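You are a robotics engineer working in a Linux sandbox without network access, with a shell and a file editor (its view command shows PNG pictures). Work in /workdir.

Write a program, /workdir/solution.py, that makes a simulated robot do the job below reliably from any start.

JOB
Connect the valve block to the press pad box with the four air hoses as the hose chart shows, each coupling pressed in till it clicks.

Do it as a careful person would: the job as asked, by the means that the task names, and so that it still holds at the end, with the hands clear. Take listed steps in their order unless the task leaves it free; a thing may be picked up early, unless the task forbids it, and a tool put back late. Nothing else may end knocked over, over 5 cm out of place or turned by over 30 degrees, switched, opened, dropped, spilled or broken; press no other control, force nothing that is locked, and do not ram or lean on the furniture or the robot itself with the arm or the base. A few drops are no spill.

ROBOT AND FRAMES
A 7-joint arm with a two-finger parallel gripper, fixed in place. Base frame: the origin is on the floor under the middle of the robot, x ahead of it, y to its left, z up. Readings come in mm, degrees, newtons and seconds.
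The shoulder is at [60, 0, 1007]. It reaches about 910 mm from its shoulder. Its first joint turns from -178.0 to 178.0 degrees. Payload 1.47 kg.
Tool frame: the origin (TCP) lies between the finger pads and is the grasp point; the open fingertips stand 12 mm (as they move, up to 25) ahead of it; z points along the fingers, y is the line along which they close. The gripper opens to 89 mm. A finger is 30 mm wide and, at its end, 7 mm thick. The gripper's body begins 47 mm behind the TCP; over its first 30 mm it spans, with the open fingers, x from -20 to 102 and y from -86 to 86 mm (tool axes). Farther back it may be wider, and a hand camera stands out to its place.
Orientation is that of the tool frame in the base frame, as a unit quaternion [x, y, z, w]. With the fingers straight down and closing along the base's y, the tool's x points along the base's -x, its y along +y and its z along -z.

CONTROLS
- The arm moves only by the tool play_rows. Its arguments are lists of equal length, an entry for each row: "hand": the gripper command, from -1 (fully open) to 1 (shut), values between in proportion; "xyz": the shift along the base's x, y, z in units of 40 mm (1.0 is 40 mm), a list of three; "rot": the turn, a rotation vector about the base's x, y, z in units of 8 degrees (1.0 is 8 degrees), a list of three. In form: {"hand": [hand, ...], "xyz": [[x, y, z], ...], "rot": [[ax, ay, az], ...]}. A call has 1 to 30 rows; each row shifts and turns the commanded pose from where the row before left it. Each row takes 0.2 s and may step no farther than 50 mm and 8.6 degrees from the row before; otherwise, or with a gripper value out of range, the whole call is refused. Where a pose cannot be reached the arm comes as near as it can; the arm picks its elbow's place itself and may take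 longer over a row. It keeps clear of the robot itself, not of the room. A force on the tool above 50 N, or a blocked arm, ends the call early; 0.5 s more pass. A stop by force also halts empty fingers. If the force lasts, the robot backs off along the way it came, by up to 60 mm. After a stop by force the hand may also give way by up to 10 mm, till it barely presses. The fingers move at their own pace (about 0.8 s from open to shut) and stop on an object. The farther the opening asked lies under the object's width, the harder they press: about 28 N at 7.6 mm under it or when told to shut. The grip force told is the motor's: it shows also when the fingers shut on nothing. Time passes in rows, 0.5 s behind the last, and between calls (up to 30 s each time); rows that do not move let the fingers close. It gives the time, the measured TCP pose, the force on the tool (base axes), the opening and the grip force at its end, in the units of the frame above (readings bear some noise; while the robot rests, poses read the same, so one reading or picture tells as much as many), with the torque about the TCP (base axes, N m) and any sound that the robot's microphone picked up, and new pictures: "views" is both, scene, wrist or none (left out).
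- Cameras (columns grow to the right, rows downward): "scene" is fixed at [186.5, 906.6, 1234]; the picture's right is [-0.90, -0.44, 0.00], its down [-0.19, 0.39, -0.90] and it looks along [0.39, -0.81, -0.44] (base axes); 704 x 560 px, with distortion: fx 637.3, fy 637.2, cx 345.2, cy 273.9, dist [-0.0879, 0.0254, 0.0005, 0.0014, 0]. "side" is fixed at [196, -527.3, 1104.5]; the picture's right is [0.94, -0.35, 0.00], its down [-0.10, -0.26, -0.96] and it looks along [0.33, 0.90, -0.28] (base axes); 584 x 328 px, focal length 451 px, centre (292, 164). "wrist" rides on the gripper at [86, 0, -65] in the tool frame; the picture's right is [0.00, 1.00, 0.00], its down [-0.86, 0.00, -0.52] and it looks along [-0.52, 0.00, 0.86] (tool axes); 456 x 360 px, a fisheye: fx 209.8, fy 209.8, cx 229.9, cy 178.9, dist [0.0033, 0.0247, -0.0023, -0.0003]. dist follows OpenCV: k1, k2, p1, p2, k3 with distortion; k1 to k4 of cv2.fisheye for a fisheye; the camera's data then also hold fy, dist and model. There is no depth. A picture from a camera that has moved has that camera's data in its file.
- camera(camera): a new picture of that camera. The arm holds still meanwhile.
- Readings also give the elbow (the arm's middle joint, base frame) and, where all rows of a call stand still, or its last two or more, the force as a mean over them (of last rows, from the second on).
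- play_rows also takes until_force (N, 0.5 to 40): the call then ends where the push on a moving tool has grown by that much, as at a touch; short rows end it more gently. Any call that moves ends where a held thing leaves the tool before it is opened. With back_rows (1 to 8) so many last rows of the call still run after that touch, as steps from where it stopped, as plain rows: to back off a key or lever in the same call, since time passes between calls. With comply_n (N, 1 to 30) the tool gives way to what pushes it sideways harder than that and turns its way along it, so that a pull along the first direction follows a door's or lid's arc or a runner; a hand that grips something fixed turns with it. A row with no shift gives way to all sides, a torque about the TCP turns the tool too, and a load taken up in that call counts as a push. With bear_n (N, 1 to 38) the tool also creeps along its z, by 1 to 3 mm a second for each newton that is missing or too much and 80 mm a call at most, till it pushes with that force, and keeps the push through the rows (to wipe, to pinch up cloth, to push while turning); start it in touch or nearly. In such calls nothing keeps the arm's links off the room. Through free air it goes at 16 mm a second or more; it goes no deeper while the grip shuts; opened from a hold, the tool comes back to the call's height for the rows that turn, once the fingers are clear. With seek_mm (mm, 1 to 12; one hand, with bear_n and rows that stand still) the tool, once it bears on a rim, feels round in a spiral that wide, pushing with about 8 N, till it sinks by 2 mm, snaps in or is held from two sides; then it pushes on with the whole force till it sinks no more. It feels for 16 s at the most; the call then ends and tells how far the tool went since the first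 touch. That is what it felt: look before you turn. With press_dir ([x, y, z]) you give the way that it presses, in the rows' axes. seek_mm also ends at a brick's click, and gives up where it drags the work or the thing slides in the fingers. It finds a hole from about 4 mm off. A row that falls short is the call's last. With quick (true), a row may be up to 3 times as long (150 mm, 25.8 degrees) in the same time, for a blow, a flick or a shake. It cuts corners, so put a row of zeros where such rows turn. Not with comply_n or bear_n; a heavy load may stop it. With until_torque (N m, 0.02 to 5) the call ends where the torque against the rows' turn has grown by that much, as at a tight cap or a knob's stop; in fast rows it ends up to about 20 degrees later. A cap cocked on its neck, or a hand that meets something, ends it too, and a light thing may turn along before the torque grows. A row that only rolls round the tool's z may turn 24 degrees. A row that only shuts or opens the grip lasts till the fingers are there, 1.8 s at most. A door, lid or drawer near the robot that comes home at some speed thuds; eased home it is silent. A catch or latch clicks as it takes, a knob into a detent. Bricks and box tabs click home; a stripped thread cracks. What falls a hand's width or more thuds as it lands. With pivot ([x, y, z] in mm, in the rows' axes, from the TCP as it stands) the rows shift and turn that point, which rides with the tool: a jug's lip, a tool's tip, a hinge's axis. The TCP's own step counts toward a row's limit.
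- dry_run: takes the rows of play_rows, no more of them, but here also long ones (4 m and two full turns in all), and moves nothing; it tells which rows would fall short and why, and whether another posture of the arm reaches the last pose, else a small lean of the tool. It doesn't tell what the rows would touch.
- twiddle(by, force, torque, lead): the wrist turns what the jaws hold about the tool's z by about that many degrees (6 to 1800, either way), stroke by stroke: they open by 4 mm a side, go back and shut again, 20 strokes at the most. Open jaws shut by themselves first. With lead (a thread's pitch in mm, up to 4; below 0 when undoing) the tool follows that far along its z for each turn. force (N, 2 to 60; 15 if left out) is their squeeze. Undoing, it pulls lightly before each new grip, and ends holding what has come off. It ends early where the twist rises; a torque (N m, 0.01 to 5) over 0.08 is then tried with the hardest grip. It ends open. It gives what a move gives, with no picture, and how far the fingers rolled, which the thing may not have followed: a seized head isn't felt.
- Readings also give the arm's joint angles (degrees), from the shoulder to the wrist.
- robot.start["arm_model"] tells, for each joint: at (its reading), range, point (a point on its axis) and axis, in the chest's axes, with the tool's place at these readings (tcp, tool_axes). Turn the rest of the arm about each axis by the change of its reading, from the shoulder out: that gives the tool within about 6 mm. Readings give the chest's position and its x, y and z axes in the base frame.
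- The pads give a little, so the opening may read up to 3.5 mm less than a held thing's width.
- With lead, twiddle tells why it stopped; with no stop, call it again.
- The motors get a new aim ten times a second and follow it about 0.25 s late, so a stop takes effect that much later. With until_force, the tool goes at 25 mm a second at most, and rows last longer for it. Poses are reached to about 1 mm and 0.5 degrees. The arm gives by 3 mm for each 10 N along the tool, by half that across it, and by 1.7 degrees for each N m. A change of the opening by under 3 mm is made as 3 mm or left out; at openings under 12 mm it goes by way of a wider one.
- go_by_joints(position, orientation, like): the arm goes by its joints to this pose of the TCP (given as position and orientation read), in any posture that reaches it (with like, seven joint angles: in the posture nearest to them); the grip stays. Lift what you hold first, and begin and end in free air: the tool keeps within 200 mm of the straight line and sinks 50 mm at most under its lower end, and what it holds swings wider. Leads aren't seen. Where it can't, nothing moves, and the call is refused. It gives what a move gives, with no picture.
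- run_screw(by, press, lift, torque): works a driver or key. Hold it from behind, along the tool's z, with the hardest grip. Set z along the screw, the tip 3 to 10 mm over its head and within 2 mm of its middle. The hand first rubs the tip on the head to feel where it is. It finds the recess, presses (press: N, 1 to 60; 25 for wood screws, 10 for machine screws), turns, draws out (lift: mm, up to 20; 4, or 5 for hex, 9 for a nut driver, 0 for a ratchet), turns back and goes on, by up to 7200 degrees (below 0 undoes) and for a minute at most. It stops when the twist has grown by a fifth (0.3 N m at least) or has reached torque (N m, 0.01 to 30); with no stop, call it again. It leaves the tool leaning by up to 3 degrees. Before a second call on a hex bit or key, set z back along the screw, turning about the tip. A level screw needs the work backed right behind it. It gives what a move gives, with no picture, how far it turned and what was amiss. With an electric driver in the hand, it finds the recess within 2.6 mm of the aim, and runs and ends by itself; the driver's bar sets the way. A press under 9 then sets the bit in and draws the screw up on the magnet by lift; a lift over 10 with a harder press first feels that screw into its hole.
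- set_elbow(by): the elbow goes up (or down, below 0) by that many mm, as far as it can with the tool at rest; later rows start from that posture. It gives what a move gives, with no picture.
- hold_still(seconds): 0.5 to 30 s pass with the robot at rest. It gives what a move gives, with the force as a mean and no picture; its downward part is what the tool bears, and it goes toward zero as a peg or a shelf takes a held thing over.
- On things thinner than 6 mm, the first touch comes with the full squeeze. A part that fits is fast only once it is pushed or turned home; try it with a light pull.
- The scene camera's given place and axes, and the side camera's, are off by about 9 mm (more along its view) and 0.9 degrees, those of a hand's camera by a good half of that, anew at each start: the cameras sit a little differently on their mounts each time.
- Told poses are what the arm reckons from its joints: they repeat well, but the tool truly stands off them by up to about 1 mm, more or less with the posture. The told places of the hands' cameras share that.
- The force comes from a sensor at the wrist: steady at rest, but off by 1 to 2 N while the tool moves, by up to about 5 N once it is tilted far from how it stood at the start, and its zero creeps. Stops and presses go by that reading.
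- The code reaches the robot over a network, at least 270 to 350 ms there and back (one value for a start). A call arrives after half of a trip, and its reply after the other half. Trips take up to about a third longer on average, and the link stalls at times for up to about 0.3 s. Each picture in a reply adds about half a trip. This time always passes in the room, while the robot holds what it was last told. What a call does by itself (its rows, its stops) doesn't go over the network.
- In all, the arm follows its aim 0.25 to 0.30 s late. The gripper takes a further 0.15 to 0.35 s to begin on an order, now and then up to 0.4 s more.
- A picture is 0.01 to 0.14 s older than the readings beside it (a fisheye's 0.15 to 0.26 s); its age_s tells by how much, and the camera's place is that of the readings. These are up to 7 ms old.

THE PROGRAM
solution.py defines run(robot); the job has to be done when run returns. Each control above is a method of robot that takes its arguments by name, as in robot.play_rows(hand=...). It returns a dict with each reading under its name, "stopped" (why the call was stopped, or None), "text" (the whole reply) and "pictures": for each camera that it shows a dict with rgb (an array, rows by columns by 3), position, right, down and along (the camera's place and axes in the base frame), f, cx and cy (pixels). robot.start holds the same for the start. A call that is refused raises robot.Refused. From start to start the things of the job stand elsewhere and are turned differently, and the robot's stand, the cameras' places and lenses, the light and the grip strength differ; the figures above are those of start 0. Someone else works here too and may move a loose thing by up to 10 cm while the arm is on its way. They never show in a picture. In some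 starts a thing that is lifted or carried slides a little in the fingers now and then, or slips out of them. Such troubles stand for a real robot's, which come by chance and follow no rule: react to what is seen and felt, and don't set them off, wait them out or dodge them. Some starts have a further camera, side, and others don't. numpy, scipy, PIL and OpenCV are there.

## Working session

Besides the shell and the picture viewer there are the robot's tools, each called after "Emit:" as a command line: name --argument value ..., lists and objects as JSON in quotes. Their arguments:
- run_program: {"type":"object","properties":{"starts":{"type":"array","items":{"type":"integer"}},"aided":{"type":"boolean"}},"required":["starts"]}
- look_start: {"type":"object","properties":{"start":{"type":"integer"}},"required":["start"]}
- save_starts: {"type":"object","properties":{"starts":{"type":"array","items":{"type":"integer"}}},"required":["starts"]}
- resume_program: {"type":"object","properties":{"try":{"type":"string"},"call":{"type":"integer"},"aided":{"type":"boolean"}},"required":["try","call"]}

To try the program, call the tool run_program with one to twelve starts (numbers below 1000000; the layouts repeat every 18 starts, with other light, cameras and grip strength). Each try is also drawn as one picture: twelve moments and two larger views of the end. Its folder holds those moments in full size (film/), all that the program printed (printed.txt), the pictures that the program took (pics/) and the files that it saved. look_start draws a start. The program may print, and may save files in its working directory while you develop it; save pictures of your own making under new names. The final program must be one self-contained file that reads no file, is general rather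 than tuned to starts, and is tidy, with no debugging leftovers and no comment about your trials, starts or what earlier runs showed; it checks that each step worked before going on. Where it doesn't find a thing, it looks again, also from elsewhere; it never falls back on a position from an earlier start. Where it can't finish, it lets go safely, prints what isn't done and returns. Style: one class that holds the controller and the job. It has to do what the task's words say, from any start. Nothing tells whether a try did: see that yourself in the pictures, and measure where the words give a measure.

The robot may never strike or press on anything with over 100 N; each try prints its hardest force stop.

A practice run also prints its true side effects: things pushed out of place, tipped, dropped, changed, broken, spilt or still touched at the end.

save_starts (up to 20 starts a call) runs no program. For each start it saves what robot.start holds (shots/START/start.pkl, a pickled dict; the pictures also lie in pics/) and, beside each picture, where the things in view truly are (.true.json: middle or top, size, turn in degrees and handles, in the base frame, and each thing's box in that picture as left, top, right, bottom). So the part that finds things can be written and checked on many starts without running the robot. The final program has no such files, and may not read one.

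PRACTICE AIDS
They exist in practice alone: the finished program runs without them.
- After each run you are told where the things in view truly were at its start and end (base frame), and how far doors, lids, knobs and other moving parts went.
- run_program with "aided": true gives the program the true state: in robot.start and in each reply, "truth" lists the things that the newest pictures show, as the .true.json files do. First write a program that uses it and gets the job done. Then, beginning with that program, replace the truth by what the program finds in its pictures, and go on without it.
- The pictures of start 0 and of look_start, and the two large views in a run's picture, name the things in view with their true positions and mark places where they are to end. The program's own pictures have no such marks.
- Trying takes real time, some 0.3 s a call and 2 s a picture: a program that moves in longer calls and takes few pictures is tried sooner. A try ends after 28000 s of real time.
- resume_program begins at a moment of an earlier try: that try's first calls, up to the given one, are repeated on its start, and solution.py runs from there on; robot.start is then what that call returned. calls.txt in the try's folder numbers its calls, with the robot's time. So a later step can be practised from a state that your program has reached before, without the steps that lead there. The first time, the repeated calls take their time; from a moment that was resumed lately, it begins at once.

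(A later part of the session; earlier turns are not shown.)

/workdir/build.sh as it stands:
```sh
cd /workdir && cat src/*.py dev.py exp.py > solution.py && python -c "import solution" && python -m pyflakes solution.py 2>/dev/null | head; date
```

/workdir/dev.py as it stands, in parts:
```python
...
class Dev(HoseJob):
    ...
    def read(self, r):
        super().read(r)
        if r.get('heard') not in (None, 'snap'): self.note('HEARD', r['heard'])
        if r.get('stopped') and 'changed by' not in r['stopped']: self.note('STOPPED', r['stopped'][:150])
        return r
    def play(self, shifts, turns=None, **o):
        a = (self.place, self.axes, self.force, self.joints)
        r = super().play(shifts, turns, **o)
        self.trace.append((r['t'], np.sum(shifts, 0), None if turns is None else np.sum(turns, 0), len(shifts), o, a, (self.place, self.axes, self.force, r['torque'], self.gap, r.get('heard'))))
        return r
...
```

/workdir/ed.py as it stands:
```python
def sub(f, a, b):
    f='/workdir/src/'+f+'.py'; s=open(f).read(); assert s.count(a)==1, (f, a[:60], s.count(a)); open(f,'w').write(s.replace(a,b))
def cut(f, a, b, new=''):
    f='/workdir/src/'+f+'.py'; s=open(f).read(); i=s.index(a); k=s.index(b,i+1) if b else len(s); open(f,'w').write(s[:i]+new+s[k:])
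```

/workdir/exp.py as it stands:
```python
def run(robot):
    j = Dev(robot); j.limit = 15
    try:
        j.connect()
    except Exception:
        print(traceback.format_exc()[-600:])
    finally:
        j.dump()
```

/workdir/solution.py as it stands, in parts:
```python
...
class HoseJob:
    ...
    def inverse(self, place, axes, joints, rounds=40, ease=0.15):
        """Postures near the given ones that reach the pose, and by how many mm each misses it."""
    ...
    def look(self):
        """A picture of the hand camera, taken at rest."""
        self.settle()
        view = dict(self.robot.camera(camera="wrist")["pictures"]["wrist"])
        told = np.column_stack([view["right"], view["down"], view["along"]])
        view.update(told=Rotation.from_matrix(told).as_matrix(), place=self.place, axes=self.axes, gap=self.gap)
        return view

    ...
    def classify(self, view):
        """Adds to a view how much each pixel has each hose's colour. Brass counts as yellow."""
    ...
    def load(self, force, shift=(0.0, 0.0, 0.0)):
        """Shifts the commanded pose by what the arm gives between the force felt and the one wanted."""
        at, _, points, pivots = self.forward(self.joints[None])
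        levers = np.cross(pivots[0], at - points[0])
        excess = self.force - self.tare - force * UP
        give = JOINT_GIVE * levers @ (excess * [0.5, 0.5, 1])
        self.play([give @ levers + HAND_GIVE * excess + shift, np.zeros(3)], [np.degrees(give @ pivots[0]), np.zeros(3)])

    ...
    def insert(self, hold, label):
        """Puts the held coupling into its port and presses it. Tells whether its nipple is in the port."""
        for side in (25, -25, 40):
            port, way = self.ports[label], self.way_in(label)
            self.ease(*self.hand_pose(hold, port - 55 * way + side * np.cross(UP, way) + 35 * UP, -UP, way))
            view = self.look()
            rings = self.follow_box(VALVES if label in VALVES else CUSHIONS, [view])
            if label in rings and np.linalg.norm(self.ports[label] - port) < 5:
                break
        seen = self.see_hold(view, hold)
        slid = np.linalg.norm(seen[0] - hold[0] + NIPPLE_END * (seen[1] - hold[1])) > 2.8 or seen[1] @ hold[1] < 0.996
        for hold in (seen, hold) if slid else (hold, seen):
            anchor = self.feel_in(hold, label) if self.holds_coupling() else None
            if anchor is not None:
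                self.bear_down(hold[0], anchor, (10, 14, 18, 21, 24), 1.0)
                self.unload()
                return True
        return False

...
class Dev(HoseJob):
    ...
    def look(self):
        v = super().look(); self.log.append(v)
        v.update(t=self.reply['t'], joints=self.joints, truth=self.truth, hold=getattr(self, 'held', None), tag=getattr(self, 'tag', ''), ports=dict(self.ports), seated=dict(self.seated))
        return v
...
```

Emit:
run_program --starts '[0,1,2,3,4,5,6,7,9,10,12,14]' --aided true

```text
start 0: the program ran to its end; ended at 46 s after 24 calls; force stops 0; side effects: none; picture: runs/014_start0/film.png
truly, at the start (base frame, mm): red air hose middle [509.0, 481.0, 740.0]; red coupling middle [432.0, 359.0, 738.0], turned -26.0 degrees; red coupling middle [466.0, 345.0, 739.0], turned -23.0 degrees; blue air hose middle [543.0, -34.0, 735.0]; blue coupling middle [469.0, 95.0, 738.0], turned 35.0 degrees; blue coupling middle [509.0, 108.0, 739.0], turned -55.0 degrees; yellow air hose middle [516.0, 431.0, 735.0]; yellow coupling middle [528.0, 286.0, 738.0], turned -169.0 degrees; yellow coupling middle [567.0, 292.0, 738.0], turned -168.0 degrees; black air hose middle [557.0, 62.0, 739.0]; black coupling middle [559.0, 206.0, 739.0], turned -77.0 degrees; black coupling middle [578.0, 205.0, 738.0], turned 177.0 degrees
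truly, at the end (base frame, mm): red air hose middle [509.0, 481.0, 740.0]; red coupling middle [432.0, 359.0, 738.0], turned -26.0 degrees; red coupling middle [466.0, 345.0, 739.0], turned -23.0 degrees; blue air hose middle [543.0, -34.0, 735.0]; blue coupling middle [469.0, 95.0, 738.0], turned 35.0 degrees; blue coupling middle [509.0, 108.0, 739.0], turned -55.0 degrees; yellow air hose middle [516.0, 431.0, 735.0]; yellow coupling middle [528.0, 286.0, 738.0], turned -169.0 degrees; yellow coupling middle [567.0, 292.0, 738.0], turned -168.0 degrees; black air hose middle [557.0, 62.0, 739.0]; black coupling middle [559.0, 206.0, 739.0], turned -77.0 degrees; black coupling middle [578.0, 205.0, 738.0], turned 177.0 degrees; press pad box middle [690.0, 146.0, 755.0], turned -85.0 degrees; hose chart middle [852.0, 296.0, 866.0], turned -85.0 degrees; valve block middle [653.0, 448.0, 756.0], turned -85.0 degrees; sample sandal leaflet middle [1054.0, 314.0, 866.0], turned 95.0 degrees
4, in scan
    self.glide(self.raised(150))
    ~~~~~~~~~~^^^^^^^^^^^^^^^^^^
  File "solution.py", line 171, in glide
    return not self.play([shift / count] * count, [turn / count] * count, **options)
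               ~~~~~~~~~^^^^^^^^^^^^^^^^^^^^^^^^^^^^^^^^^^^^^^^^^^^^^^^^^^^^^^^^^^^^
  File "solution.py", line 1184, in play
    self.trace.append((r['t'], np.sum(shifts, 0), None if turns is None else np.sum(turns, 0), len(shifts), o, a, (self.place, self.axes, self.force, r['torque'], self.gap, r.get('heard'))))
                       ~^^^^^
TypeError: 'NoneType' object is not subscriptable

0 clicked 0 true;

start 1: the program ran to its end; ended at 43 s after 24 calls; force stops 0; side effects: none; picture: runs/014_start1/film.png
truly, at the start (base frame, mm): red air hose middle [539.0, 320.0, 743.0]; red coupling middle [488.0, 180.0, 746.0], turned 168.0 degrees; red coupling middle [533.0, 175.0, 746.0], turned 167.0 degrees; blue air hose middle [592.0, -166.0, 742.0]; blue coupling middle [530.0, -30.0, 746.0], turned -166.0 degrees; blue coupling middle [597.0, -17.0, 746.0], turned 4.0 degrees; yellow air hose middle [586.0, 309.0, 744.0]; yellow coupling middle [599.0, 165.0, 746.0], turned 6.0 degrees; yellow coupling middle [619.0, 167.0, 746.0], turned -177.0 degrees; black air hose middle [599.0, -50.0, 743.0]; black coupling middle [553.0, 88.0, 746.0], turned 17.0 degrees; black coupling middle [596.0, 99.0, 746.0], turned -178.0 degrees
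truly, at the end (base frame, mm): red air hose middle [539.0, 320.0, 743.0]; red coupling middle [488.0, 180.0, 746.0], turned 168.0 degrees; red coupling middle [533.0, 175.0, 746.0], turned 167.0 degrees; blue air hose middle [592.0, -166.0, 742.0]; blue coupling middle [530.0, -30.0, 746.0], turned -166.0 degrees; blue coupling middle [597.0, -17.0, 746.0], turned 4.0 degrees; yellow air hose middle [586.0, 309.0, 744.0]; yellow coupling middle [599.0, 165.0, 746.0], turned 6.0 degrees; yellow coupling middle [619.0, 167.0, 746.0], turned -177.0 degrees; black air hose middle [599.0, -50.0, 743.0]; black coupling middle [553.0, 88.0, 746.0], turned 17.0 degrees; black coupling middle [596.0, 99.0, 746.0], turned -178.0 degrees; press pad box middle [711.0, -10.0, 763.0], turned -88.0 degrees; hose chart middle [896.0, 128.0, 863.0], turned -88.0 degrees; valve block middle [709.0, 282.0, 764.0], turned -91.0 degrees
4, in scan
    self.glide(self.raised(150))
    ~~~~~~~~~~^^^^^^^^^^^^^^^^^^
  File "solution.py", line 171, in glide
    return not self.play([shift / count] * count, [turn / count] * count, **options)
               ~~~~~~~~~^^^^^^^^^^^^^^^^^^^^^^^^^^^^^^^^^^^^^^^^^^^^^^^^^^^^^^^^^^^^
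  File "solution.py", line 1184, in play
    self.trace.append((r['t'], np.sum(shifts, 0), None if turns is None else np.sum(turns, 0), len(shifts), o, a, (self.place, self.axes, self.force, r['torque'], self.gap, r.get('heard'))))
                       ~^^^^^
TypeError: 'NoneType' object is not subscriptable

0 clicked 0 true;

start 2: the program ran to its end; ended at 45 s after 24 calls; force stops 0; side effects: none; picture: runs/014_start2/film.png
truly, at the start (base frame, mm): red air hose middle [509.0, 290.0, 731.0]; red coupling middle [478.0, 145.0, 735.0], turned 150.0 degrees; red coupling middle [544.0, 142.0, 735.0], turned 14.0 degrees; blue air hose middle [487.0, -78.0, 731.0]; blue coupling middle [440.0, 61.0, 735.0], turned 12.0 degrees; blue coupling middle [518.0, 75.0, 735.0], turned 11.0 degrees; yellow air hose middle [633.0, 345.0, 731.0]; yellow coupling middle [617.0, 201.0, 735.0], turned 167.0 degrees; yellow coupling middle [638.0, 196.0, 735.0], turned 169.0 degrees; black air hose middle [581.0, -105.0, 731.0]; black coupling middle [557.0, 41.0, 735.0], turned 146.0 degrees; black coupling middle [601.0, 42.0, 735.0], turned 165.0 degrees
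truly, at the end (base frame, mm): red air hose middle [509.0, 290.0, 731.0]; red coupling middle [478.0, 145.0, 735.0], turned 150.0 degrees; red coupling middle [544.0, 142.0, 735.0], turned 14.0 degrees; blue air hose middle [487.0, -78.0, 731.0]; blue coupling middle [440.0, 61.0, 735.0], turned 12.0 degrees; blue coupling middle [518.0, 75.0, 735.0], turned 11.0 degrees; yellow air hose middle [633.0, 345.0, 731.0]; yellow coupling middle [617.0, 201.0, 735.0], turned 167.0 degrees; yellow coupling middle [638.0, 196.0, 735.0], turned 169.0 degrees; black air hose middle [581.0, -105.0, 731.0]; black coupling middle [557.0, 41.0, 735.0], turned 146.0 degrees; black coupling middle [601.0, 42.0, 735.0], turned 165.0 degrees; press pad box middle [701.0, -85.0, 753.0], turned -93.0 degrees; hose chart middle [893.0, 38.0, 860.0], turned -95.0 degrees; valve block middle [732.0, 200.0, 754.0], turned -96.0 degrees; sample sandal leaflet middle [1094.0, 21.0, 860.0], turned 85.0 degrees
4, in scan
    self.glide(self.raised(150))
    ~~~~~~~~~~^^^^^^^^^^^^^^^^^^
  File "solution.py", line 171, in glide
    return not self.play([shift / count] * count, [turn / count] * count, **options)
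               ~~~~~~~~~^^^^^^^^^^^^^^^^^^^^^^^^^^^^^^^^^^^^^^^^^^^^^^^^^^^^^^^^^^^^
  File "solution.py", line 1184, in play
    self.trace.append((r['t'], np.sum(shifts, 0), None if turns is None else np.sum(turns, 0), len(shifts), o, a, (self.place, self.axes, self.force, r['torque'], self.gap, r.get('heard'))))
                       ~^^^^^
TypeError: 'NoneType' object is not subscriptable

0 clicked 0 true;

start 3: the program ran to its end; ended at 48 s after 26 calls; force stops 0; side effects: none; picture: runs/014_start3/film.png
truly, at the start (base frame, mm): red air hose middle [346.0, 580.0, 736.0]; red coupling middle [289.0, 443.0, 736.0], turned 164.0 degrees; red coupling middle [334.0, 433.0, 736.0], turned 178.0 degrees; blue air hose middle [411.0, 165.0, 732.0]; blue coupling middle [344.0, 298.0, 736.0], turned 145.0 degrees; blue coupling middle [385.0, 312.0, 736.0], turned 29.0 degrees; yellow air hose middle [388.0, 622.0, 733.0]; yellow coupling middle [408.0, 476.0, 737.0], turned -100.0 degrees; yellow coupling middle [459.0, 488.0, 736.0], turned 144.0 degrees; black air hose middle [478.0, 107.0, 734.0]; black coupling middle [401.0, 227.0, 736.0], turned -163.0 degrees; black coupling middle [458.0, 261.0, 736.0], turned -175.0 degrees; press pad box middle [591.0, 292.0, 754.0], turned -75.0 degrees; valve block middle [538.0, 573.0, 755.0], turned -74.0 degrees
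truly, at the end (base frame, mm): red air hose middle [346.0, 580.0, 736.0]; red coupling middle [289.0, 443.0, 736.0], turned 164.0 degrees; red coupling middle [334.0, 433.0, 736.0], turned 178.0 degrees; blue air hose middle [411.0, 165.0, 732.0]; blue coupling middle [344.0, 298.0, 736.0], turned 145.0 degrees; blue coupling middle [385.0, 312.0, 736.0], turned 29.0 degrees; yellow air hose middle [388.0, 622.0, 733.0]; yellow coupling middle [408.0, 476.0, 737.0], turned -100.0 degrees; yellow coupling middle [459.0, 488.0, 736.0], turned 144.0 degrees; black air hose middle [478.0, 107.0, 734.0]; black coupling middle [401.0, 227.0, 736.0], turned -163.0 degrees; black coupling middle [458.0, 261.0, 736.0], turned -175.0 degrees; press pad box middle [591.0, 292.0, 754.0], turned -75.0 degrees; hose chart middle [735.0, 454.0, 851.0], turned -76.0 degrees; valve block middle [538.0, 573.0, 755.0], turned -74.0 degrees; sample sandal leaflet middle [931.0, 503.0, 851.0], turned 104.0 degrees
4, in scan
    self.glide(self.raised(150))
    ~~~~~~~~~~^^^^^^^^^^^^^^^^^^
  File "solution.py", line 171, in glide
    return not self.play([shift / count] * count, [turn / count] * count, **options)
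               ~~~~~~~~~^^^^^^^^^^^^^^^^^^^^^^^^^^^^^^^^^^^^^^^^^^^^^^^^^^^^^^^^^^^^
  File "solution.py", line 1184, in play
    self.trace.append((r['t'], np.sum(shifts, 0), None if turns is None else np.sum(turns, 0), len(shifts), o, a, (self.place, self.axes, self.force, r['torque'], self.gap, r.get('heard'))))
                       ~^^^^^
TypeError: 'NoneType' object is not subscriptable

0 clicked 0 true;

start 4: the program ran to its end; ended at 45 s after 24 calls; force stops 0; side effects: none; picture: runs/014_start4/film.png
truly, at the start (base frame, mm): red air hose middle [452.0, 394.0, 729.0]; red coupling middle [476.0, 247.0, 732.0], turned -50.0 degrees; red coupling middle [516.0, 264.0, 732.0], turned 21.0 degrees; blue air hose middle [539.0, -113.0, 730.0]; blue coupling middle [460.0, 9.0, 732.0], turned 21.0 degrees; blue coupling middle [489.0, 26.0, 732.0], turned 6.0 degrees; yellow air hose middle [443.0, 304.0, 726.0]; yellow coupling middle [499.0, 168.0, 732.0], turned -145.0 degrees; yellow coupling middle [537.0, 190.0, 731.0], turned -149.0 degrees; black air hose middle [578.0, -63.0, 727.0]; black coupling middle [550.0, 73.0, 732.0], turned -10.0 degrees; black coupling middle [584.0, 89.0, 732.0], turned 177.0 degrees; press pad box middle [720.0, 25.0, 749.0], turned -86.0 degrees; valve block middle [689.0, 311.0, 750.0], turned -85.0 degrees
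truly, at the end (base frame, mm): red air hose middle [452.0, 394.0, 729.0]; red coupling middle [476.0, 247.0, 732.0], turned -50.0 degrees; red coupling middle [516.0, 264.0, 732.0], turned 21.0 degrees; blue air hose middle [539.0, -113.0, 730.0]; blue coupling middle [460.0, 9.0, 732.0], turned 21.0 degrees; blue coupling middle [489.0, 26.0, 732.0], turned 6.0 degrees; yellow air hose middle [443.0, 304.0, 726.0]; yellow coupling middle [499.0, 168.0, 732.0], turned -145.0 degrees; yellow coupling middle [537.0, 190.0, 731.0], turned -149.0 degrees; black air hose middle [578.0, -63.0, 727.0]; black coupling middle [550.0, 73.0, 732.0], turned -10.0 degrees; black coupling middle [584.0, 89.0, 732.0], turned 177.0 degrees; press pad box middle [720.0, 25.0, 749.0], turned -86.0 degrees; hose chart middle [896.0, 171.0, 859.0], turned -88.0 degrees; valve block middle [689.0, 311.0, 750.0], turned -85.0 degrees
4, in scan
    self.glide(self.raised(150))
    ~~~~~~~~~~^^^^^^^^^^^^^^^^^^
  File "solution.py", line 171, in glide
    return not self.play([shift / count] * count, [turn / count] * count, **options)
               ~~~~~~~~~^^^^^^^^^^^^^^^^^^^^^^^^^^^^^^^^^^^^^^^^^^^^^^^^^^^^^^^^^^^^
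  File "solution.py", line 1184, in play
    self.trace.append((r['t'], np.sum(shifts, 0), None if turns is None else np.sum(turns, 0), len(shifts), o, a, (self.place, self.axes, self.force, r['torque'], self.gap, r.get('heard'))))
                       ~^^^^^
TypeError: 'NoneType' object is not subscriptable

0 clicked 0 true;

start 5: the program ran to its end; ended at 49 s after 25 calls; force stops 0; side effects: none; picture: runs/014_start5/film.png
truly, at the start (base frame, mm): red air hose middle [437.0, 370.0, 738.0]; red coupling middle [420.0, 224.0, 742.0], turned 22.0 degrees; red coupling middle [464.0, 225.0, 742.0], turned 19.0 degrees; blue air hose middle [460.0, -33.0, 740.0]; blue coupling middle [410.0, 103.0, 742.0], turned 50.0 degrees; blue coupling middle [453.0, 113.0, 742.0], turned 28.0 degrees; yellow air hose middle [587.0, 362.0, 738.0]; yellow coupling middle [514.0, 234.0, 742.0], turned 148.0 degrees; yellow coupling middle [555.0, 218.0, 742.0], turned 136.0 degrees; black air hose middle [409.0, -136.0, 738.0]; black coupling middle [431.0, 15.0, 742.0], turned 153.0 degrees; black coupling middle [472.0, -10.0, 742.0], turned 169.0 degrees; press pad box middle [630.0, -21.0, 760.0], turned -99.0 degrees; hose chart middle [825.0, 89.0, 858.0], turned -97.0 degrees; valve block middle [672.0, 278.0, 761.0], turned -101.0 degrees
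truly, at the end (base frame, mm): red air hose middle [437.0, 370.0, 738.0]; red coupling middle [420.0, 224.0, 742.0], turned 22.0 degrees; red coupling middle [464.0, 225.0, 742.0], turned 19.0 degrees; blue air hose middle [460.0, -33.0, 740.0]; blue coupling middle [410.0, 103.0, 742.0], turned 50.0 degrees; blue coupling middle [453.0, 113.0, 742.0], turned 28.0 degrees; yellow air hose middle [587.0, 362.0, 738.0]; yellow coupling middle [514.0, 234.0, 742.0], turned 148.0 degrees; yellow coupling middle [555.0, 218.0, 742.0], turned 136.0 degrees; black air hose middle [409.0, -136.0, 738.0]; black coupling middle [431.0, 15.0, 742.0], turned 153.0 degrees; black coupling middle [472.0, -10.0, 742.0], turned 169.0 degrees; press pad box middle [630.0, -21.0, 760.0], turned -99.0 degrees; hose chart middle [825.0, 89.0, 858.0], turned -97.0 degrees; valve block middle [672.0, 278.0, 761.0], turned -101.0 degrees; sample sandal leaflet middle [1026.0, 65.0, 858.0], turned 83.0 degrees
4, in scan
    self.glide(self.raised(150))
    ~~~~~~~~~~^^^^^^^^^^^^^^^^^^
  File "solution.py", line 171, in glide
    return not self.play([shift / count] * count, [turn / count] * count, **options)
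               ~~~~~~~~~^^^^^^^^^^^^^^^^^^^^^^^^^^^^^^^^^^^^^^^^^^^^^^^^^^^^^^^^^^^^
  File "solution.py", line 1184, in play
    self.trace.append((r['t'], np.sum(shifts, 0), None if turns is None else np.sum(turns, 0), len(shifts), o, a, (self.place, self.axes, self.force, r['torque'], self.gap, r.get('heard'))))
                       ~^^^^^
TypeError: 'NoneType' object is not subscriptable

0 clicked 0 true;

start 6: the program ran to its end; ended at 52 s after 26 calls; force stops 0; side effects: none; picture: runs/014_start6/film.png
truly, at the start (base frame, mm): red air hose middle [416.0, 357.0, 734.0]; red coupling middle [415.0, 212.0, 732.0], turned -171.0 degrees; red coupling middle [446.0, 214.0, 732.0], turned -160.0 degrees; blue air hose middle [571.0, -64.0, 730.0]; blue coupling middle [467.0, 46.0, 732.0], turned 40.0 degrees; blue coupling middle [514.0, 69.0, 732.0], turned -33.0 degrees; yellow air hose middle [420.0, 391.0, 731.0]; yellow coupling middle [513.0, 280.0, 734.0], turned -81.0 degrees; yellow coupling middle [529.0, 297.0, 732.0], turned -123.0 degrees; black air hose middle [585.0, 20.0, 728.0]; black coupling middle [534.0, 154.0, 732.0], turned 14.0 degrees; black coupling middle [579.0, 171.0, 732.0], turned -177.0 degrees; press pad box middle [701.0, 65.0, 749.0], turned -82.0 degrees
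truly, at the end (base frame, mm): red air hose middle [416.0, 357.0, 734.0]; red coupling middle [415.0, 212.0, 732.0], turned -171.0 degrees; red coupling middle [446.0, 214.0, 732.0], turned -160.0 degrees; blue air hose middle [571.0, -64.0, 730.0]; blue coupling middle [467.0, 46.0, 732.0], turned 40.0 degrees; blue coupling middle [514.0, 69.0, 732.0], turned -33.0 degrees; yellow air hose middle [420.0, 391.0, 731.0]; yellow coupling middle [513.0, 280.0, 734.0], turned -81.0 degrees; yellow coupling middle [529.0, 297.0, 732.0], turned -123.0 degrees; black air hose middle [585.0, 20.0, 728.0]; black coupling middle [534.0, 154.0, 732.0], turned 14.0 degrees; black coupling middle [579.0, 171.0, 732.0], turned -177.0 degrees; press pad box middle [701.0, 65.0, 749.0], turned -82.0 degrees; hose chart middle [855.0, 223.0, 860.0], turned -82.0 degrees; valve block middle [647.0, 342.0, 750.0], turned -79.0 degrees; sample sandal leaflet middle [1056.0, 250.0, 860.0], turned 98.0 degrees
4, in scan
    self.glide(self.raised(150))
    ~~~~~~~~~~^^^^^^^^^^^^^^^^^^
  File "solution.py", line 171, in glide
    return not self.play([shift / count] * count, [turn / count] * count, **options)
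               ~~~~~~~~~^^^^^^^^^^^^^^^^^^^^^^^^^^^^^^^^^^^^^^^^^^^^^^^^^^^^^^^^^^^^
  File "solution.py", line 1184, in play
    self.trace.append((r['t'], np.sum(shifts, 0), None if turns is None else np.sum(turns, 0), len(shifts), o, a, (self.place, self.axes, self.force, r['torque'], self.gap, r.get('heard'))))
                       ~^^^^^
TypeError: 'NoneType' object is not subscriptable

0 clicked 0 true;

start 7: the program ran to its end; ended at 46 s after 24 calls; force stops 0; side effects: none; picture: runs/014_start7/film.png
truly, at the start (base frame, mm): red air hose middle [477.0, 358.0, 737.0]; red coupling middle [396.0, 238.0, 737.0], turned 164.0 degrees; red coupling middle [442.0, 217.0, 737.0], turned 168.0 degrees; blue air hose middle [422.0, -146.0, 732.0]; blue coupling middle [427.0, 1.0, 737.0], turned -7.0 degrees; blue coupling middle [471.0, -7.0, 737.0], turned -5.0 degrees; yellow air hose middle [476.0, 425.0, 733.0]; yellow coupling middle [495.0, 279.0, 739.0], turned -32.0 degrees; yellow coupling middle [542.0, 294.0, 737.0], turned 131.0 degrees; black air hose middle [510.0, -62.0, 733.0]; black coupling middle [482.0, 87.0, 737.0], turned -179.0 degrees; black coupling middle [572.0, 76.0, 737.0], turned 157.0 degrees; press pad box middle [659.0, 60.0, 754.0], turned -85.0 degrees; valve block middle [635.0, 326.0, 755.0], turned -82.0 degrees; hose chart middle [822.0, 209.0, 859.0], turned -85.0 degrees
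truly, at the end (base frame, mm): red air hose middle [477.0, 358.0, 737.0]; red coupling middle [396.0, 238.0, 737.0], turned 164.0 degrees; red coupling middle [442.0, 217.0, 737.0], turned 168.0 degrees; blue air hose middle [422.0, -146.0, 732.0]; blue coupling middle [427.0, 1.0, 737.0], turned -7.0 degrees; blue coupling middle [471.0, -7.0, 737.0], turned -5.0 degrees; yellow air hose middle [476.0, 425.0, 733.0]; yellow coupling middle [495.0, 279.0, 739.0], turned -32.0 degrees; yellow coupling middle [542.0, 294.0, 737.0], turned 131.0 degrees; black air hose middle [510.0, -62.0, 733.0]; black coupling middle [482.0, 87.0, 737.0], turned -179.0 degrees; black coupling middle [572.0, 76.0, 737.0], turned 157.0 degrees; press pad box middle [659.0, 60.0, 754.0], turned -85.0 degrees; hose chart middle [822.0, 209.0, 859.0], turned -85.0 degrees; valve block middle [635.0, 326.0, 755.0], turned -82.0 degrees; sample sandal leaflet middle [1024.0, 225.0, 859.0], turned 95.0 degrees
4, in scan
    self.glide(self.raised(150))
    ~~~~~~~~~~^^^^^^^^^^^^^^^^^^
  File "solution.py", line 171, in glide
    return not self.play([shift / count] * count, [turn / count] * count, **options)
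               ~~~~~~~~~^^^^^^^^^^^^^^^^^^^^^^^^^^^^^^^^^^^^^^^^^^^^^^^^^^^^^^^^^^^^
  File "solution.py", line 1184, in play
    self.trace.append((r['t'], np.sum(shifts, 0), None if turns is None else np.sum(turns, 0), len(shifts), o, a, (self.place, self.axes, self.force, r['torque'], self.gap, r.get('heard'))))
                       ~^^^^^
TypeError: 'NoneType' object is not subscriptable

0 clicked 0 true;

start 9: the program ran to its end; ended at 45 s after 24 calls; force stops 0; side effects: none; picture: runs/014_start9/film.png
truly, at the start (base frame, mm): red air hose middle [360.0, 437.0, 729.0]; red coupling middle [414.0, 304.0, 733.0], turned -79.0 degrees; red coupling middle [435.0, 313.0, 731.0], turned 18.0 degrees; blue air hose middle [555.0, -24.0, 727.0]; blue coupling middle [464.0, 96.0, 731.0], turned -155.0 degrees; blue coupling middle [503.0, 111.0, 731.0], turned 38.0 degrees; yellow air hose middle [482.0, 466.0, 727.0]; yellow coupling middle [514.0, 324.0, 731.0], turned -168.0 degrees; yellow coupling middle [550.0, 334.0, 731.0], turned -173.0 degrees; black air hose middle [578.0, 115.0, 727.0]; black coupling middle [500.0, 239.0, 731.0], turned 173.0 degrees; black coupling middle [540.0, 257.0, 731.0], turned -171.0 degrees; valve block middle [629.0, 442.0, 750.0], turned -77.0 degrees
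truly, at the end (base frame, mm): red air hose middle [360.0, 437.0, 729.0]; red coupling middle [414.0, 304.0, 733.0], turned -79.0 degrees; red coupling middle [435.0, 313.0, 731.0], turned 18.0 degrees; blue air hose middle [555.0, -24.0, 727.0]; blue coupling middle [464.0, 96.0, 731.0], turned -155.0 degrees; blue coupling middle [503.0, 111.0, 731.0], turned 38.0 degrees; yellow air hose middle [482.0, 466.0, 727.0]; yellow coupling middle [514.0, 324.0, 731.0], turned -168.0 degrees; yellow coupling middle [550.0, 334.0, 731.0], turned -173.0 degrees; black air hose middle [578.0, 115.0, 727.0]; black coupling middle [500.0, 239.0, 731.0], turned 173.0 degrees; black coupling middle [540.0, 257.0, 731.0], turned -171.0 degrees; press pad box middle [700.0, 176.0, 749.0], turned -75.0 degrees; hose chart middle [833.0, 352.0, 852.0], turned -75.0 degrees; valve block middle [629.0, 442.0, 750.0], turned -77.0 degrees; sample sandal leaflet middle [1029.0, 404.0, 852.0], turned 105.0 degrees
4, in scan
    self.glide(self.raised(150))
    ~~~~~~~~~~^^^^^^^^^^^^^^^^^^
  File "solution.py", line 171, in glide
    return not self.play([shift / count] * count, [turn / count] * count, **options)
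               ~~~~~~~~~^^^^^^^^^^^^^^^^^^^^^^^^^^^^^^^^^^^^^^^^^^^^^^^^^^^^^^^^^^^^
  File "solution.py", line 1184, in play
    self.trace.append((r['t'], np.sum(shifts, 0), None if turns is None else np.sum(turns, 0), len(shifts), o, a, (self.place, self.axes, self.force, r['torque'], self.gap, r.get('heard'))))
                       ~^^^^^
TypeError: 'NoneType' object is not subscriptable

0 clicked 0 true;

start 10: the program ran to its end; ended at 44 s after 24 calls; force stops 0; side effects: none; picture: runs/014_start10/film.png
truly, at the start (base frame, mm): red air hose middle [517.0, 332.0, 725.0]; red coupling middle [464.0, 194.0, 732.0], turned 153.0 degrees; red coupling middle [545.0, 181.0, 731.0], turned -178.0 degrees; blue air hose middle [476.0, -87.0, 727.0]; blue coupling middle [478.0, 60.0, 731.0], turned 70.0 degrees; blue coupling middle [521.0, 55.0, 731.0], turned -5.0 degrees; yellow air hose middle [617.0, 329.0, 728.0]; yellow coupling middle [627.0, 191.0, 731.0], turned -9.0 degrees; yellow coupling middle [568.0, 185.0, 731.0], turned -9.0 degrees; black air hose middle [501.0, -208.0, 728.0]; black coupling middle [589.0, -93.0, 732.0], turned -158.0 degrees; black coupling middle [571.0, -83.0, 731.0], turned -14.0 degrees
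truly, at the end (base frame, mm): red air hose middle [517.0, 332.0, 725.0]; red coupling middle [464.0, 194.0, 732.0], turned 153.0 degrees; red coupling middle [545.0, 181.0, 731.0], turned -178.0 degrees; blue air hose middle [476.0, -87.0, 727.0]; blue coupling middle [478.0, 60.0, 731.0], turned 70.0 degrees; blue coupling middle [521.0, 55.0, 731.0], turned -5.0 degrees; yellow air hose middle [617.0, 329.0, 728.0]; yellow coupling middle [627.0, 191.0, 731.0], turned -9.0 degrees; yellow coupling middle [568.0, 185.0, 731.0], turned -9.0 degrees; black air hose middle [501.0, -208.0, 728.0]; black coupling middle [589.0, -93.0, 732.0], turned -158.0 degrees; black coupling middle [571.0, -83.0, 731.0], turned -14.0 degrees; press pad box middle [677.0, -93.0, 749.0], turned -105.0 degrees; hose chart middle [881.0, -8.0, 848.0], turned -105.0 degrees; valve block middle [760.0, 182.0, 750.0], turned -107.0 degrees; sample sandal leaflet middle [1076.0, -60.0, 848.0], turned 75.0 degrees
4, in scan
    self.glide(self.raised(150))
    ~~~~~~~~~~^^^^^^^^^^^^^^^^^^
  File "solution.py", line 171, in glide
    return not self.play([shift / count] * count, [turn / count] * count, **options)
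               ~~~~~~~~~^^^^^^^^^^^^^^^^^^^^^^^^^^^^^^^^^^^^^^^^^^^^^^^^^^^^^^^^^^^^
  File "solution.py", line 1184, in play
    self.trace.append((r['t'], np.sum(shifts, 0), None if turns is None else np.sum(turns, 0), len(shifts), o, a, (self.place, self.axes, self.force, r['torque'], self.gap, r.get('heard'))))
                       ~^^^^^
TypeError: 'NoneType' object is not subscriptable

0 clicked 0 true;

start 12: the program ran to its end; ended at 42 s after 24 calls; force stops 0; side effects: none; picture: runs/014_start12/film.png
truly, at the start (base frame, mm): red air hose middle [545.0, 428.0, 741.0]; red coupling middle [449.0, 307.0, 743.0], turned -24.0 degrees; red coupling middle [488.0, 304.0, 743.0], turned 150.0 degrees; blue air hose middle [471.0, -98.0, 740.0]; blue coupling middle [476.0, 52.0, 743.0], turned 167.0 degrees; blue coupling middle [500.0, 43.0, 743.0], turned -132.0 degrees; yellow air hose middle [560.0, 446.0, 743.0]; yellow coupling middle [558.0, 303.0, 743.0], turned -172.0 degrees; yellow coupling middle [605.0, 306.0, 743.0], turned -169.0 degrees; black air hose middle [546.0, -9.0, 739.0]; black coupling middle [563.0, 138.0, 743.0], turned 125.0 degrees; black coupling middle [606.0, 126.0, 743.0], turned 149.0 degrees; press pad box middle [710.0, 52.0, 761.0], turned -93.0 degrees
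truly, at the end (base frame, mm): red air hose middle [545.0, 428.0, 741.0]; red coupling middle [449.0, 307.0, 743.0], turned -24.0 degrees; red coupling middle [488.0, 304.0, 743.0], turned 150.0 degrees; blue air hose middle [471.0, -98.0, 740.0]; blue coupling middle [476.0, 52.0, 743.0], turned 167.0 degrees; blue coupling middle [500.0, 43.0, 743.0], turned -132.0 degrees; yellow air hose middle [560.0, 446.0, 743.0]; yellow coupling middle [558.0, 303.0, 743.0], turned -172.0 degrees; yellow coupling middle [605.0, 306.0, 743.0], turned -169.0 degrees; black air hose middle [546.0, -9.0, 739.0]; black coupling middle [563.0, 138.0, 743.0], turned 125.0 degrees; black coupling middle [606.0, 126.0, 743.0], turned 149.0 degrees; press pad box middle [710.0, 52.0, 761.0], turned -93.0 degrees; hose chart middle [892.0, 177.0, 871.0], turned -93.0 degrees; valve block middle [713.0, 338.0, 762.0], turned -100.0 degrees; sample sandal leaflet middle [1094.0, 165.0, 871.0], turned 87.0 degrees
4, in scan
    self.glide(self.raised(150))
    ~~~~~~~~~~^^^^^^^^^^^^^^^^^^
  File "solution.py", line 171, in glide
    return not self.play([shift / count] * count, [turn / count] * count, **options)
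               ~~~~~~~~~^^^^^^^^^^^^^^^^^^^^^^^^^^^^^^^^^^^^^^^^^^^^^^^^^^^^^^^^^^^^
  File "solution.py", line 1184, in play
    self.trace.append((r['t'], np.sum(shifts, 0), None if turns is None else np.sum(turns, 0), len(shifts), o, a, (self.place, self.axes, self.force, r['torque'], self.gap, r.get('heard'))))
                       ~^^^^^
TypeError: 'NoneType' object is not subscriptable

0 clicked 0 true;

start 14: the program ran to its end; ended at 47 s after 24 calls; force stops 0; side effects: none; picture: runs/014_start14/film.png
truly, at the start (base frame, mm): red air hose middle [604.0, 288.0, 734.0]; red coupling middle [556.0, 150.0, 738.0], turned 123.0 degrees; red coupling middle [600.0, 142.0, 738.0], turned 134.0 degrees; blue air hose middle [459.0, -195.0, 734.0]; blue coupling middle [488.0, -49.0, 738.0], turned -18.0 degrees; blue coupling middle [536.0, -71.0, 738.0], turned 6.0 degrees; yellow air hose middle [629.0, 191.0, 736.0]; yellow coupling middle [596.0, 46.0, 738.0], turned -178.0 degrees; yellow coupling middle [638.0, 59.0, 738.0], turned -179.0 degrees; black air hose middle [574.0, -217.0, 734.0]; black coupling middle [558.0, -67.0, 738.0], turned -126.0 degrees; black coupling middle [646.0, -84.0, 738.0], turned 141.0 degrees; press pad box middle [725.0, -124.0, 755.0], turned -100.0 degrees
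truly, at the end (base frame, mm): red air hose middle [604.0, 288.0, 734.0]; red coupling middle [556.0, 150.0, 738.0], turned 123.0 degrees; red coupling middle [600.0, 142.0, 738.0], turned 134.0 degrees; blue air hose middle [459.0, -195.0, 734.0]; blue coupling middle [488.0, -49.0, 738.0], turned -18.0 degrees; blue coupling middle [536.0, -71.0, 738.0], turned 6.0 degrees; yellow air hose middle [629.0, 191.0, 736.0]; yellow coupling middle [596.0, 46.0, 738.0], turned -178.0 degrees; yellow coupling middle [638.0, 59.0, 738.0], turned -179.0 degrees; black air hose middle [574.0, -217.0, 734.0]; black coupling middle [558.0, -67.0, 738.0], turned -126.0 degrees; black coupling middle [646.0, -84.0, 738.0], turned 141.0 degrees; press pad box middle [725.0, -124.0, 755.0], turned -100.0 degrees; hose chart middle [911.0, -114.0, 854.0], turned -101.0 degrees; valve block middle [780.0, 152.0, 756.0], turned -112.0 degrees; sample sandal leaflet middle [1128.0, -84.0, 854.0], turned 79.0 degrees
4, in scan
    self.glide(self.raised(150))
    ~~~~~~~~~~^^^^^^^^^^^^^^^^^^
  File "solution.py", line 171, in glide
    return not self.play([shift / count] * count, [turn / count] * count, **options)
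               ~~~~~~~~~^^^^^^^^^^^^^^^^^^^^^^^^^^^^^^^^^^^^^^^^^^^^^^^^^^^^^^^^^^^^
  File "solution.py", line 1184, in play
    self.trace.append((r['t'], np.sum(shifts, 0), None if turns is None else np.sum(turns, 0), len(shifts), o, a, (self.place, self.axes, self.force, r['torque'], self.gap, r.get('heard'))))
                       ~^^^^^
TypeError: 'NoneType' object is not subscriptable

0 clicked 0 true;
```

```bash
cd /workdir && python - <<'E'
s=open('dev.py').read()
s=s.replace("""        r = super().play(shifts, turns, **o)
""","""        stopped = super().play(shifts, turns, **o); r = self.reply
""").replace("""r.get('heard'))))
        return r""","""r.get('heard'))))
        return stopped""")
open('dev.py','w').write(s)
E
sed -i 's/\[-600:\]/[-300:]/' exp.py
cat > mock.py <<'E'
"""crash test of solution.py with a kinematic mock robot that replays logged pictures"""
import pickle, sys, numpy as np, solution as S, os
from scipy.spatial.transform import Rotation as R
L=pickle.load(open(sys.argv[1] if len(sys.argv)>1 else 'runs/013_start0/log.pkl','rb'))['log']
rng=np.random.default_rng(1)
class Mock:
    class Refused(Exception): pass
    start=pickle.load(open('shots/0/start.pkl','rb'))
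    def __init__(m):
        m.k=S.HoseJob(m); m.p=m.k.place; m.A=m.k.axes; m.q=m.k.joints; m.gap=89; m.t=0; m.n=0
    def r(m,**k):
        m.t+=1
        if m.t>int(os.environ.get('N',330)): raise SystemExit('mock: enough')
        return {**{'position':m.p,'orientation':R.from_matrix(m.A).as_quat(),'joint angles':m.q,'force':[0,0,0],'torque':[0,0,0],'finger_gap':m.gap,'t':m.t,'stopped':None},**k}
    def hold_still(m,seconds): return m.r()
    def play_rows(m,hand,xyz,rot,**o):
        assert 0<len(hand)==len(xyz)==len(rot)<=30 and np.linalg.norm(xyz,axis=1).max()<=1.25 and np.linalg.norm(rot,axis=1).max()<=1.075 and abs(hand[0])<=1
        for x,w in zip(xyz,rot): m.p=m.p+40*np.array(x); m.A=R.from_rotvec(8*np.array(w),degrees=True).as_matrix()@m.A
        m.q=m.k.inverse(m.p,m.A,m.q,10,0)[0][0]; m.gap=44.4*(1-hand[0]) or 15.3
        return m.r(heard='snap' if rng.random()<.03 else None, stopped='the force on the tool changed by' if o and rng.random()<.08 else None)
    def go_by_joints(m,position,orientation,like):
        if rng.random()<.1: raise m.Refused('no')
        m.p=np.array(position); m.A=R.from_quat(orientation).as_matrix(); m.q=np.array(like); return m.r()
    def camera(m,camera):
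        m.n+=camera=='wrist'
        pool=L[:16] if m.n<22 else L[-4:]
        v=min(pool,key=lambda v:np.linalg.norm(v['place']-m.p)+100*np.linalg.norm(v['axes']-m.A))
        return {'pictures':{camera:v},'truth':v['truth']}
os.makedirs('/tmp/mock',exist_ok=True); m=Mock(); os.chdir('/tmp/mock')
S.run(m)
E
sh build.sh; time N=450 python mock.py; grep -v "bear\|box\|option\|spot" /tmp/mock/notes.txt | cut -c1-100 | tail -30
```

```text
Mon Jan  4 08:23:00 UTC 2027
low_box
    traits = self.coupling_traits(views, HOSE_AT[labels[i]], guesses[:, i], np.tile(-UP, (len(guesses), 1)), 1.6)
  File "/workdir/solution.py", line 583, in coupling_traits
    seen = cv2.remap(view["open"], pixels, None, cv2.INTER_LINEAR)
                     ~~~~^^^^^^^^
KeyError: 'open'

0 clicked 0 true; TOE TOE! BALL 1!
[47|13] HELD BACK [0. 0. 0.] [0. 0. 0.] the force on the tool changed by
[50|13] CREEP [-24.5  -0.6  26.6   0.2   7.9   0.2  -7.6] [0. 0. 0.] None
[53|14] hold 0.1 -3.0 -1.24 -0.62
[58|15]   in [-1.4 -0.1 -0.9] [0. 0. 0.]
[58|15]   bore [-1.4 -0.1 -0.9] [0. 0. 0.] 15.3 False
[64|15]   bore [-2.1 -0.1 -6.3] [0. 0. 0.] 10.5 False
[68|16] RESULT yellow TOE True
[78|20] SEAT TOE False 0.21 [-1.1  0.6 -1.3] True
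[79|20] refused [ 39.5  19.4   1.3  89.9 -19.7  81.1 -58.6]
[87|23] not there 0.53850614433023
[87|23] RESULT yellow TOE False
[91|24] refused [ 39.8 -27.8  -6.  153.1 -32.   32.8  53.5]
[106|30] pick black 0.72 [-5.2 75.3 27.9] [-0.1 -0.  -1. ] 158 345 11 1.3 8.3 20 -1.3
[111|30] down [ 0. -0. -0.]
[113|30] gap 15.3 [0. 0. 0.]
[118|30] CREEP [-28.5  -4.8  33.6   0.5 -15.9  -2.   10.5] [0. 0. 0.] None
[128|33] hold -0.8 -10.0 -0.83 -0.48
[133|34]   in [-1.2 -0.2 -0.9] [0. 0. 0.]
[133|34]   bore [-1.2 -0.2 -0.9] [0. 0. 0.] 15.3 False
[139|34]   bore [-1.8 -0.3 -6.2] [0. 0. 0.] 10.5 False
[143|35] RESULT black BALL True
[163|39]   bore [-2.1 -0.4 -6.5] [0. 0. 0.] 10.5 False
[186|47] no grasp
[186|47] RESULT red 1 False
[192|49] refused [ 38.1 -26.4  -4.2 152.2 -30.8  32.1  52.8]
[205|54] pick red 0.73 [   1.2 -118.1   34.9] [-0. -0. -1.] 158 330 11 1.0 7.6 28 -6.5
[210|54] down [0. 0. 0.]
[212|54] gap 15.3 [0. 0. 0.]
[217|54] CREEP [ 0.2  0.  -0.2  0.  -0.1  0.   0.1] [0. 0. 0.] the force on the tool changed by
[221|54] CREEP [-49.    0.1  49.1  -0.2   0.9  -0.   -0.9] [0. 0. 0.] None
real	0m59.566s
user	1m4.056s
sys	0m1.674s
```

```bash
cd /workdir && python - <<'E'
from ed import *
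sub('60_plug','            view = self.look()\n','            view = self.classify(self.look())\n')
E
sh build.sh; N=900 python mock.py; grep -c . /tmp/mock/notes.txt; cat > /tmp/m2.py <<'E'
import sys; sys.path.insert(0,'/workdir')
import solution as S
S.HoseJob.plug_moves=lambda *a:[]
exec(open('/workdir/mock.py').read())
E
N=120 python /tmp/m2.py
```

```text
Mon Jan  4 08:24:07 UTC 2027
1 clicked 3 true; TOE TOE! BALL 1! WAIST 4! 4! 1! 2! 4! 1! TOE
296
0 clicked 0 true; tug tug tugmock: enough
```

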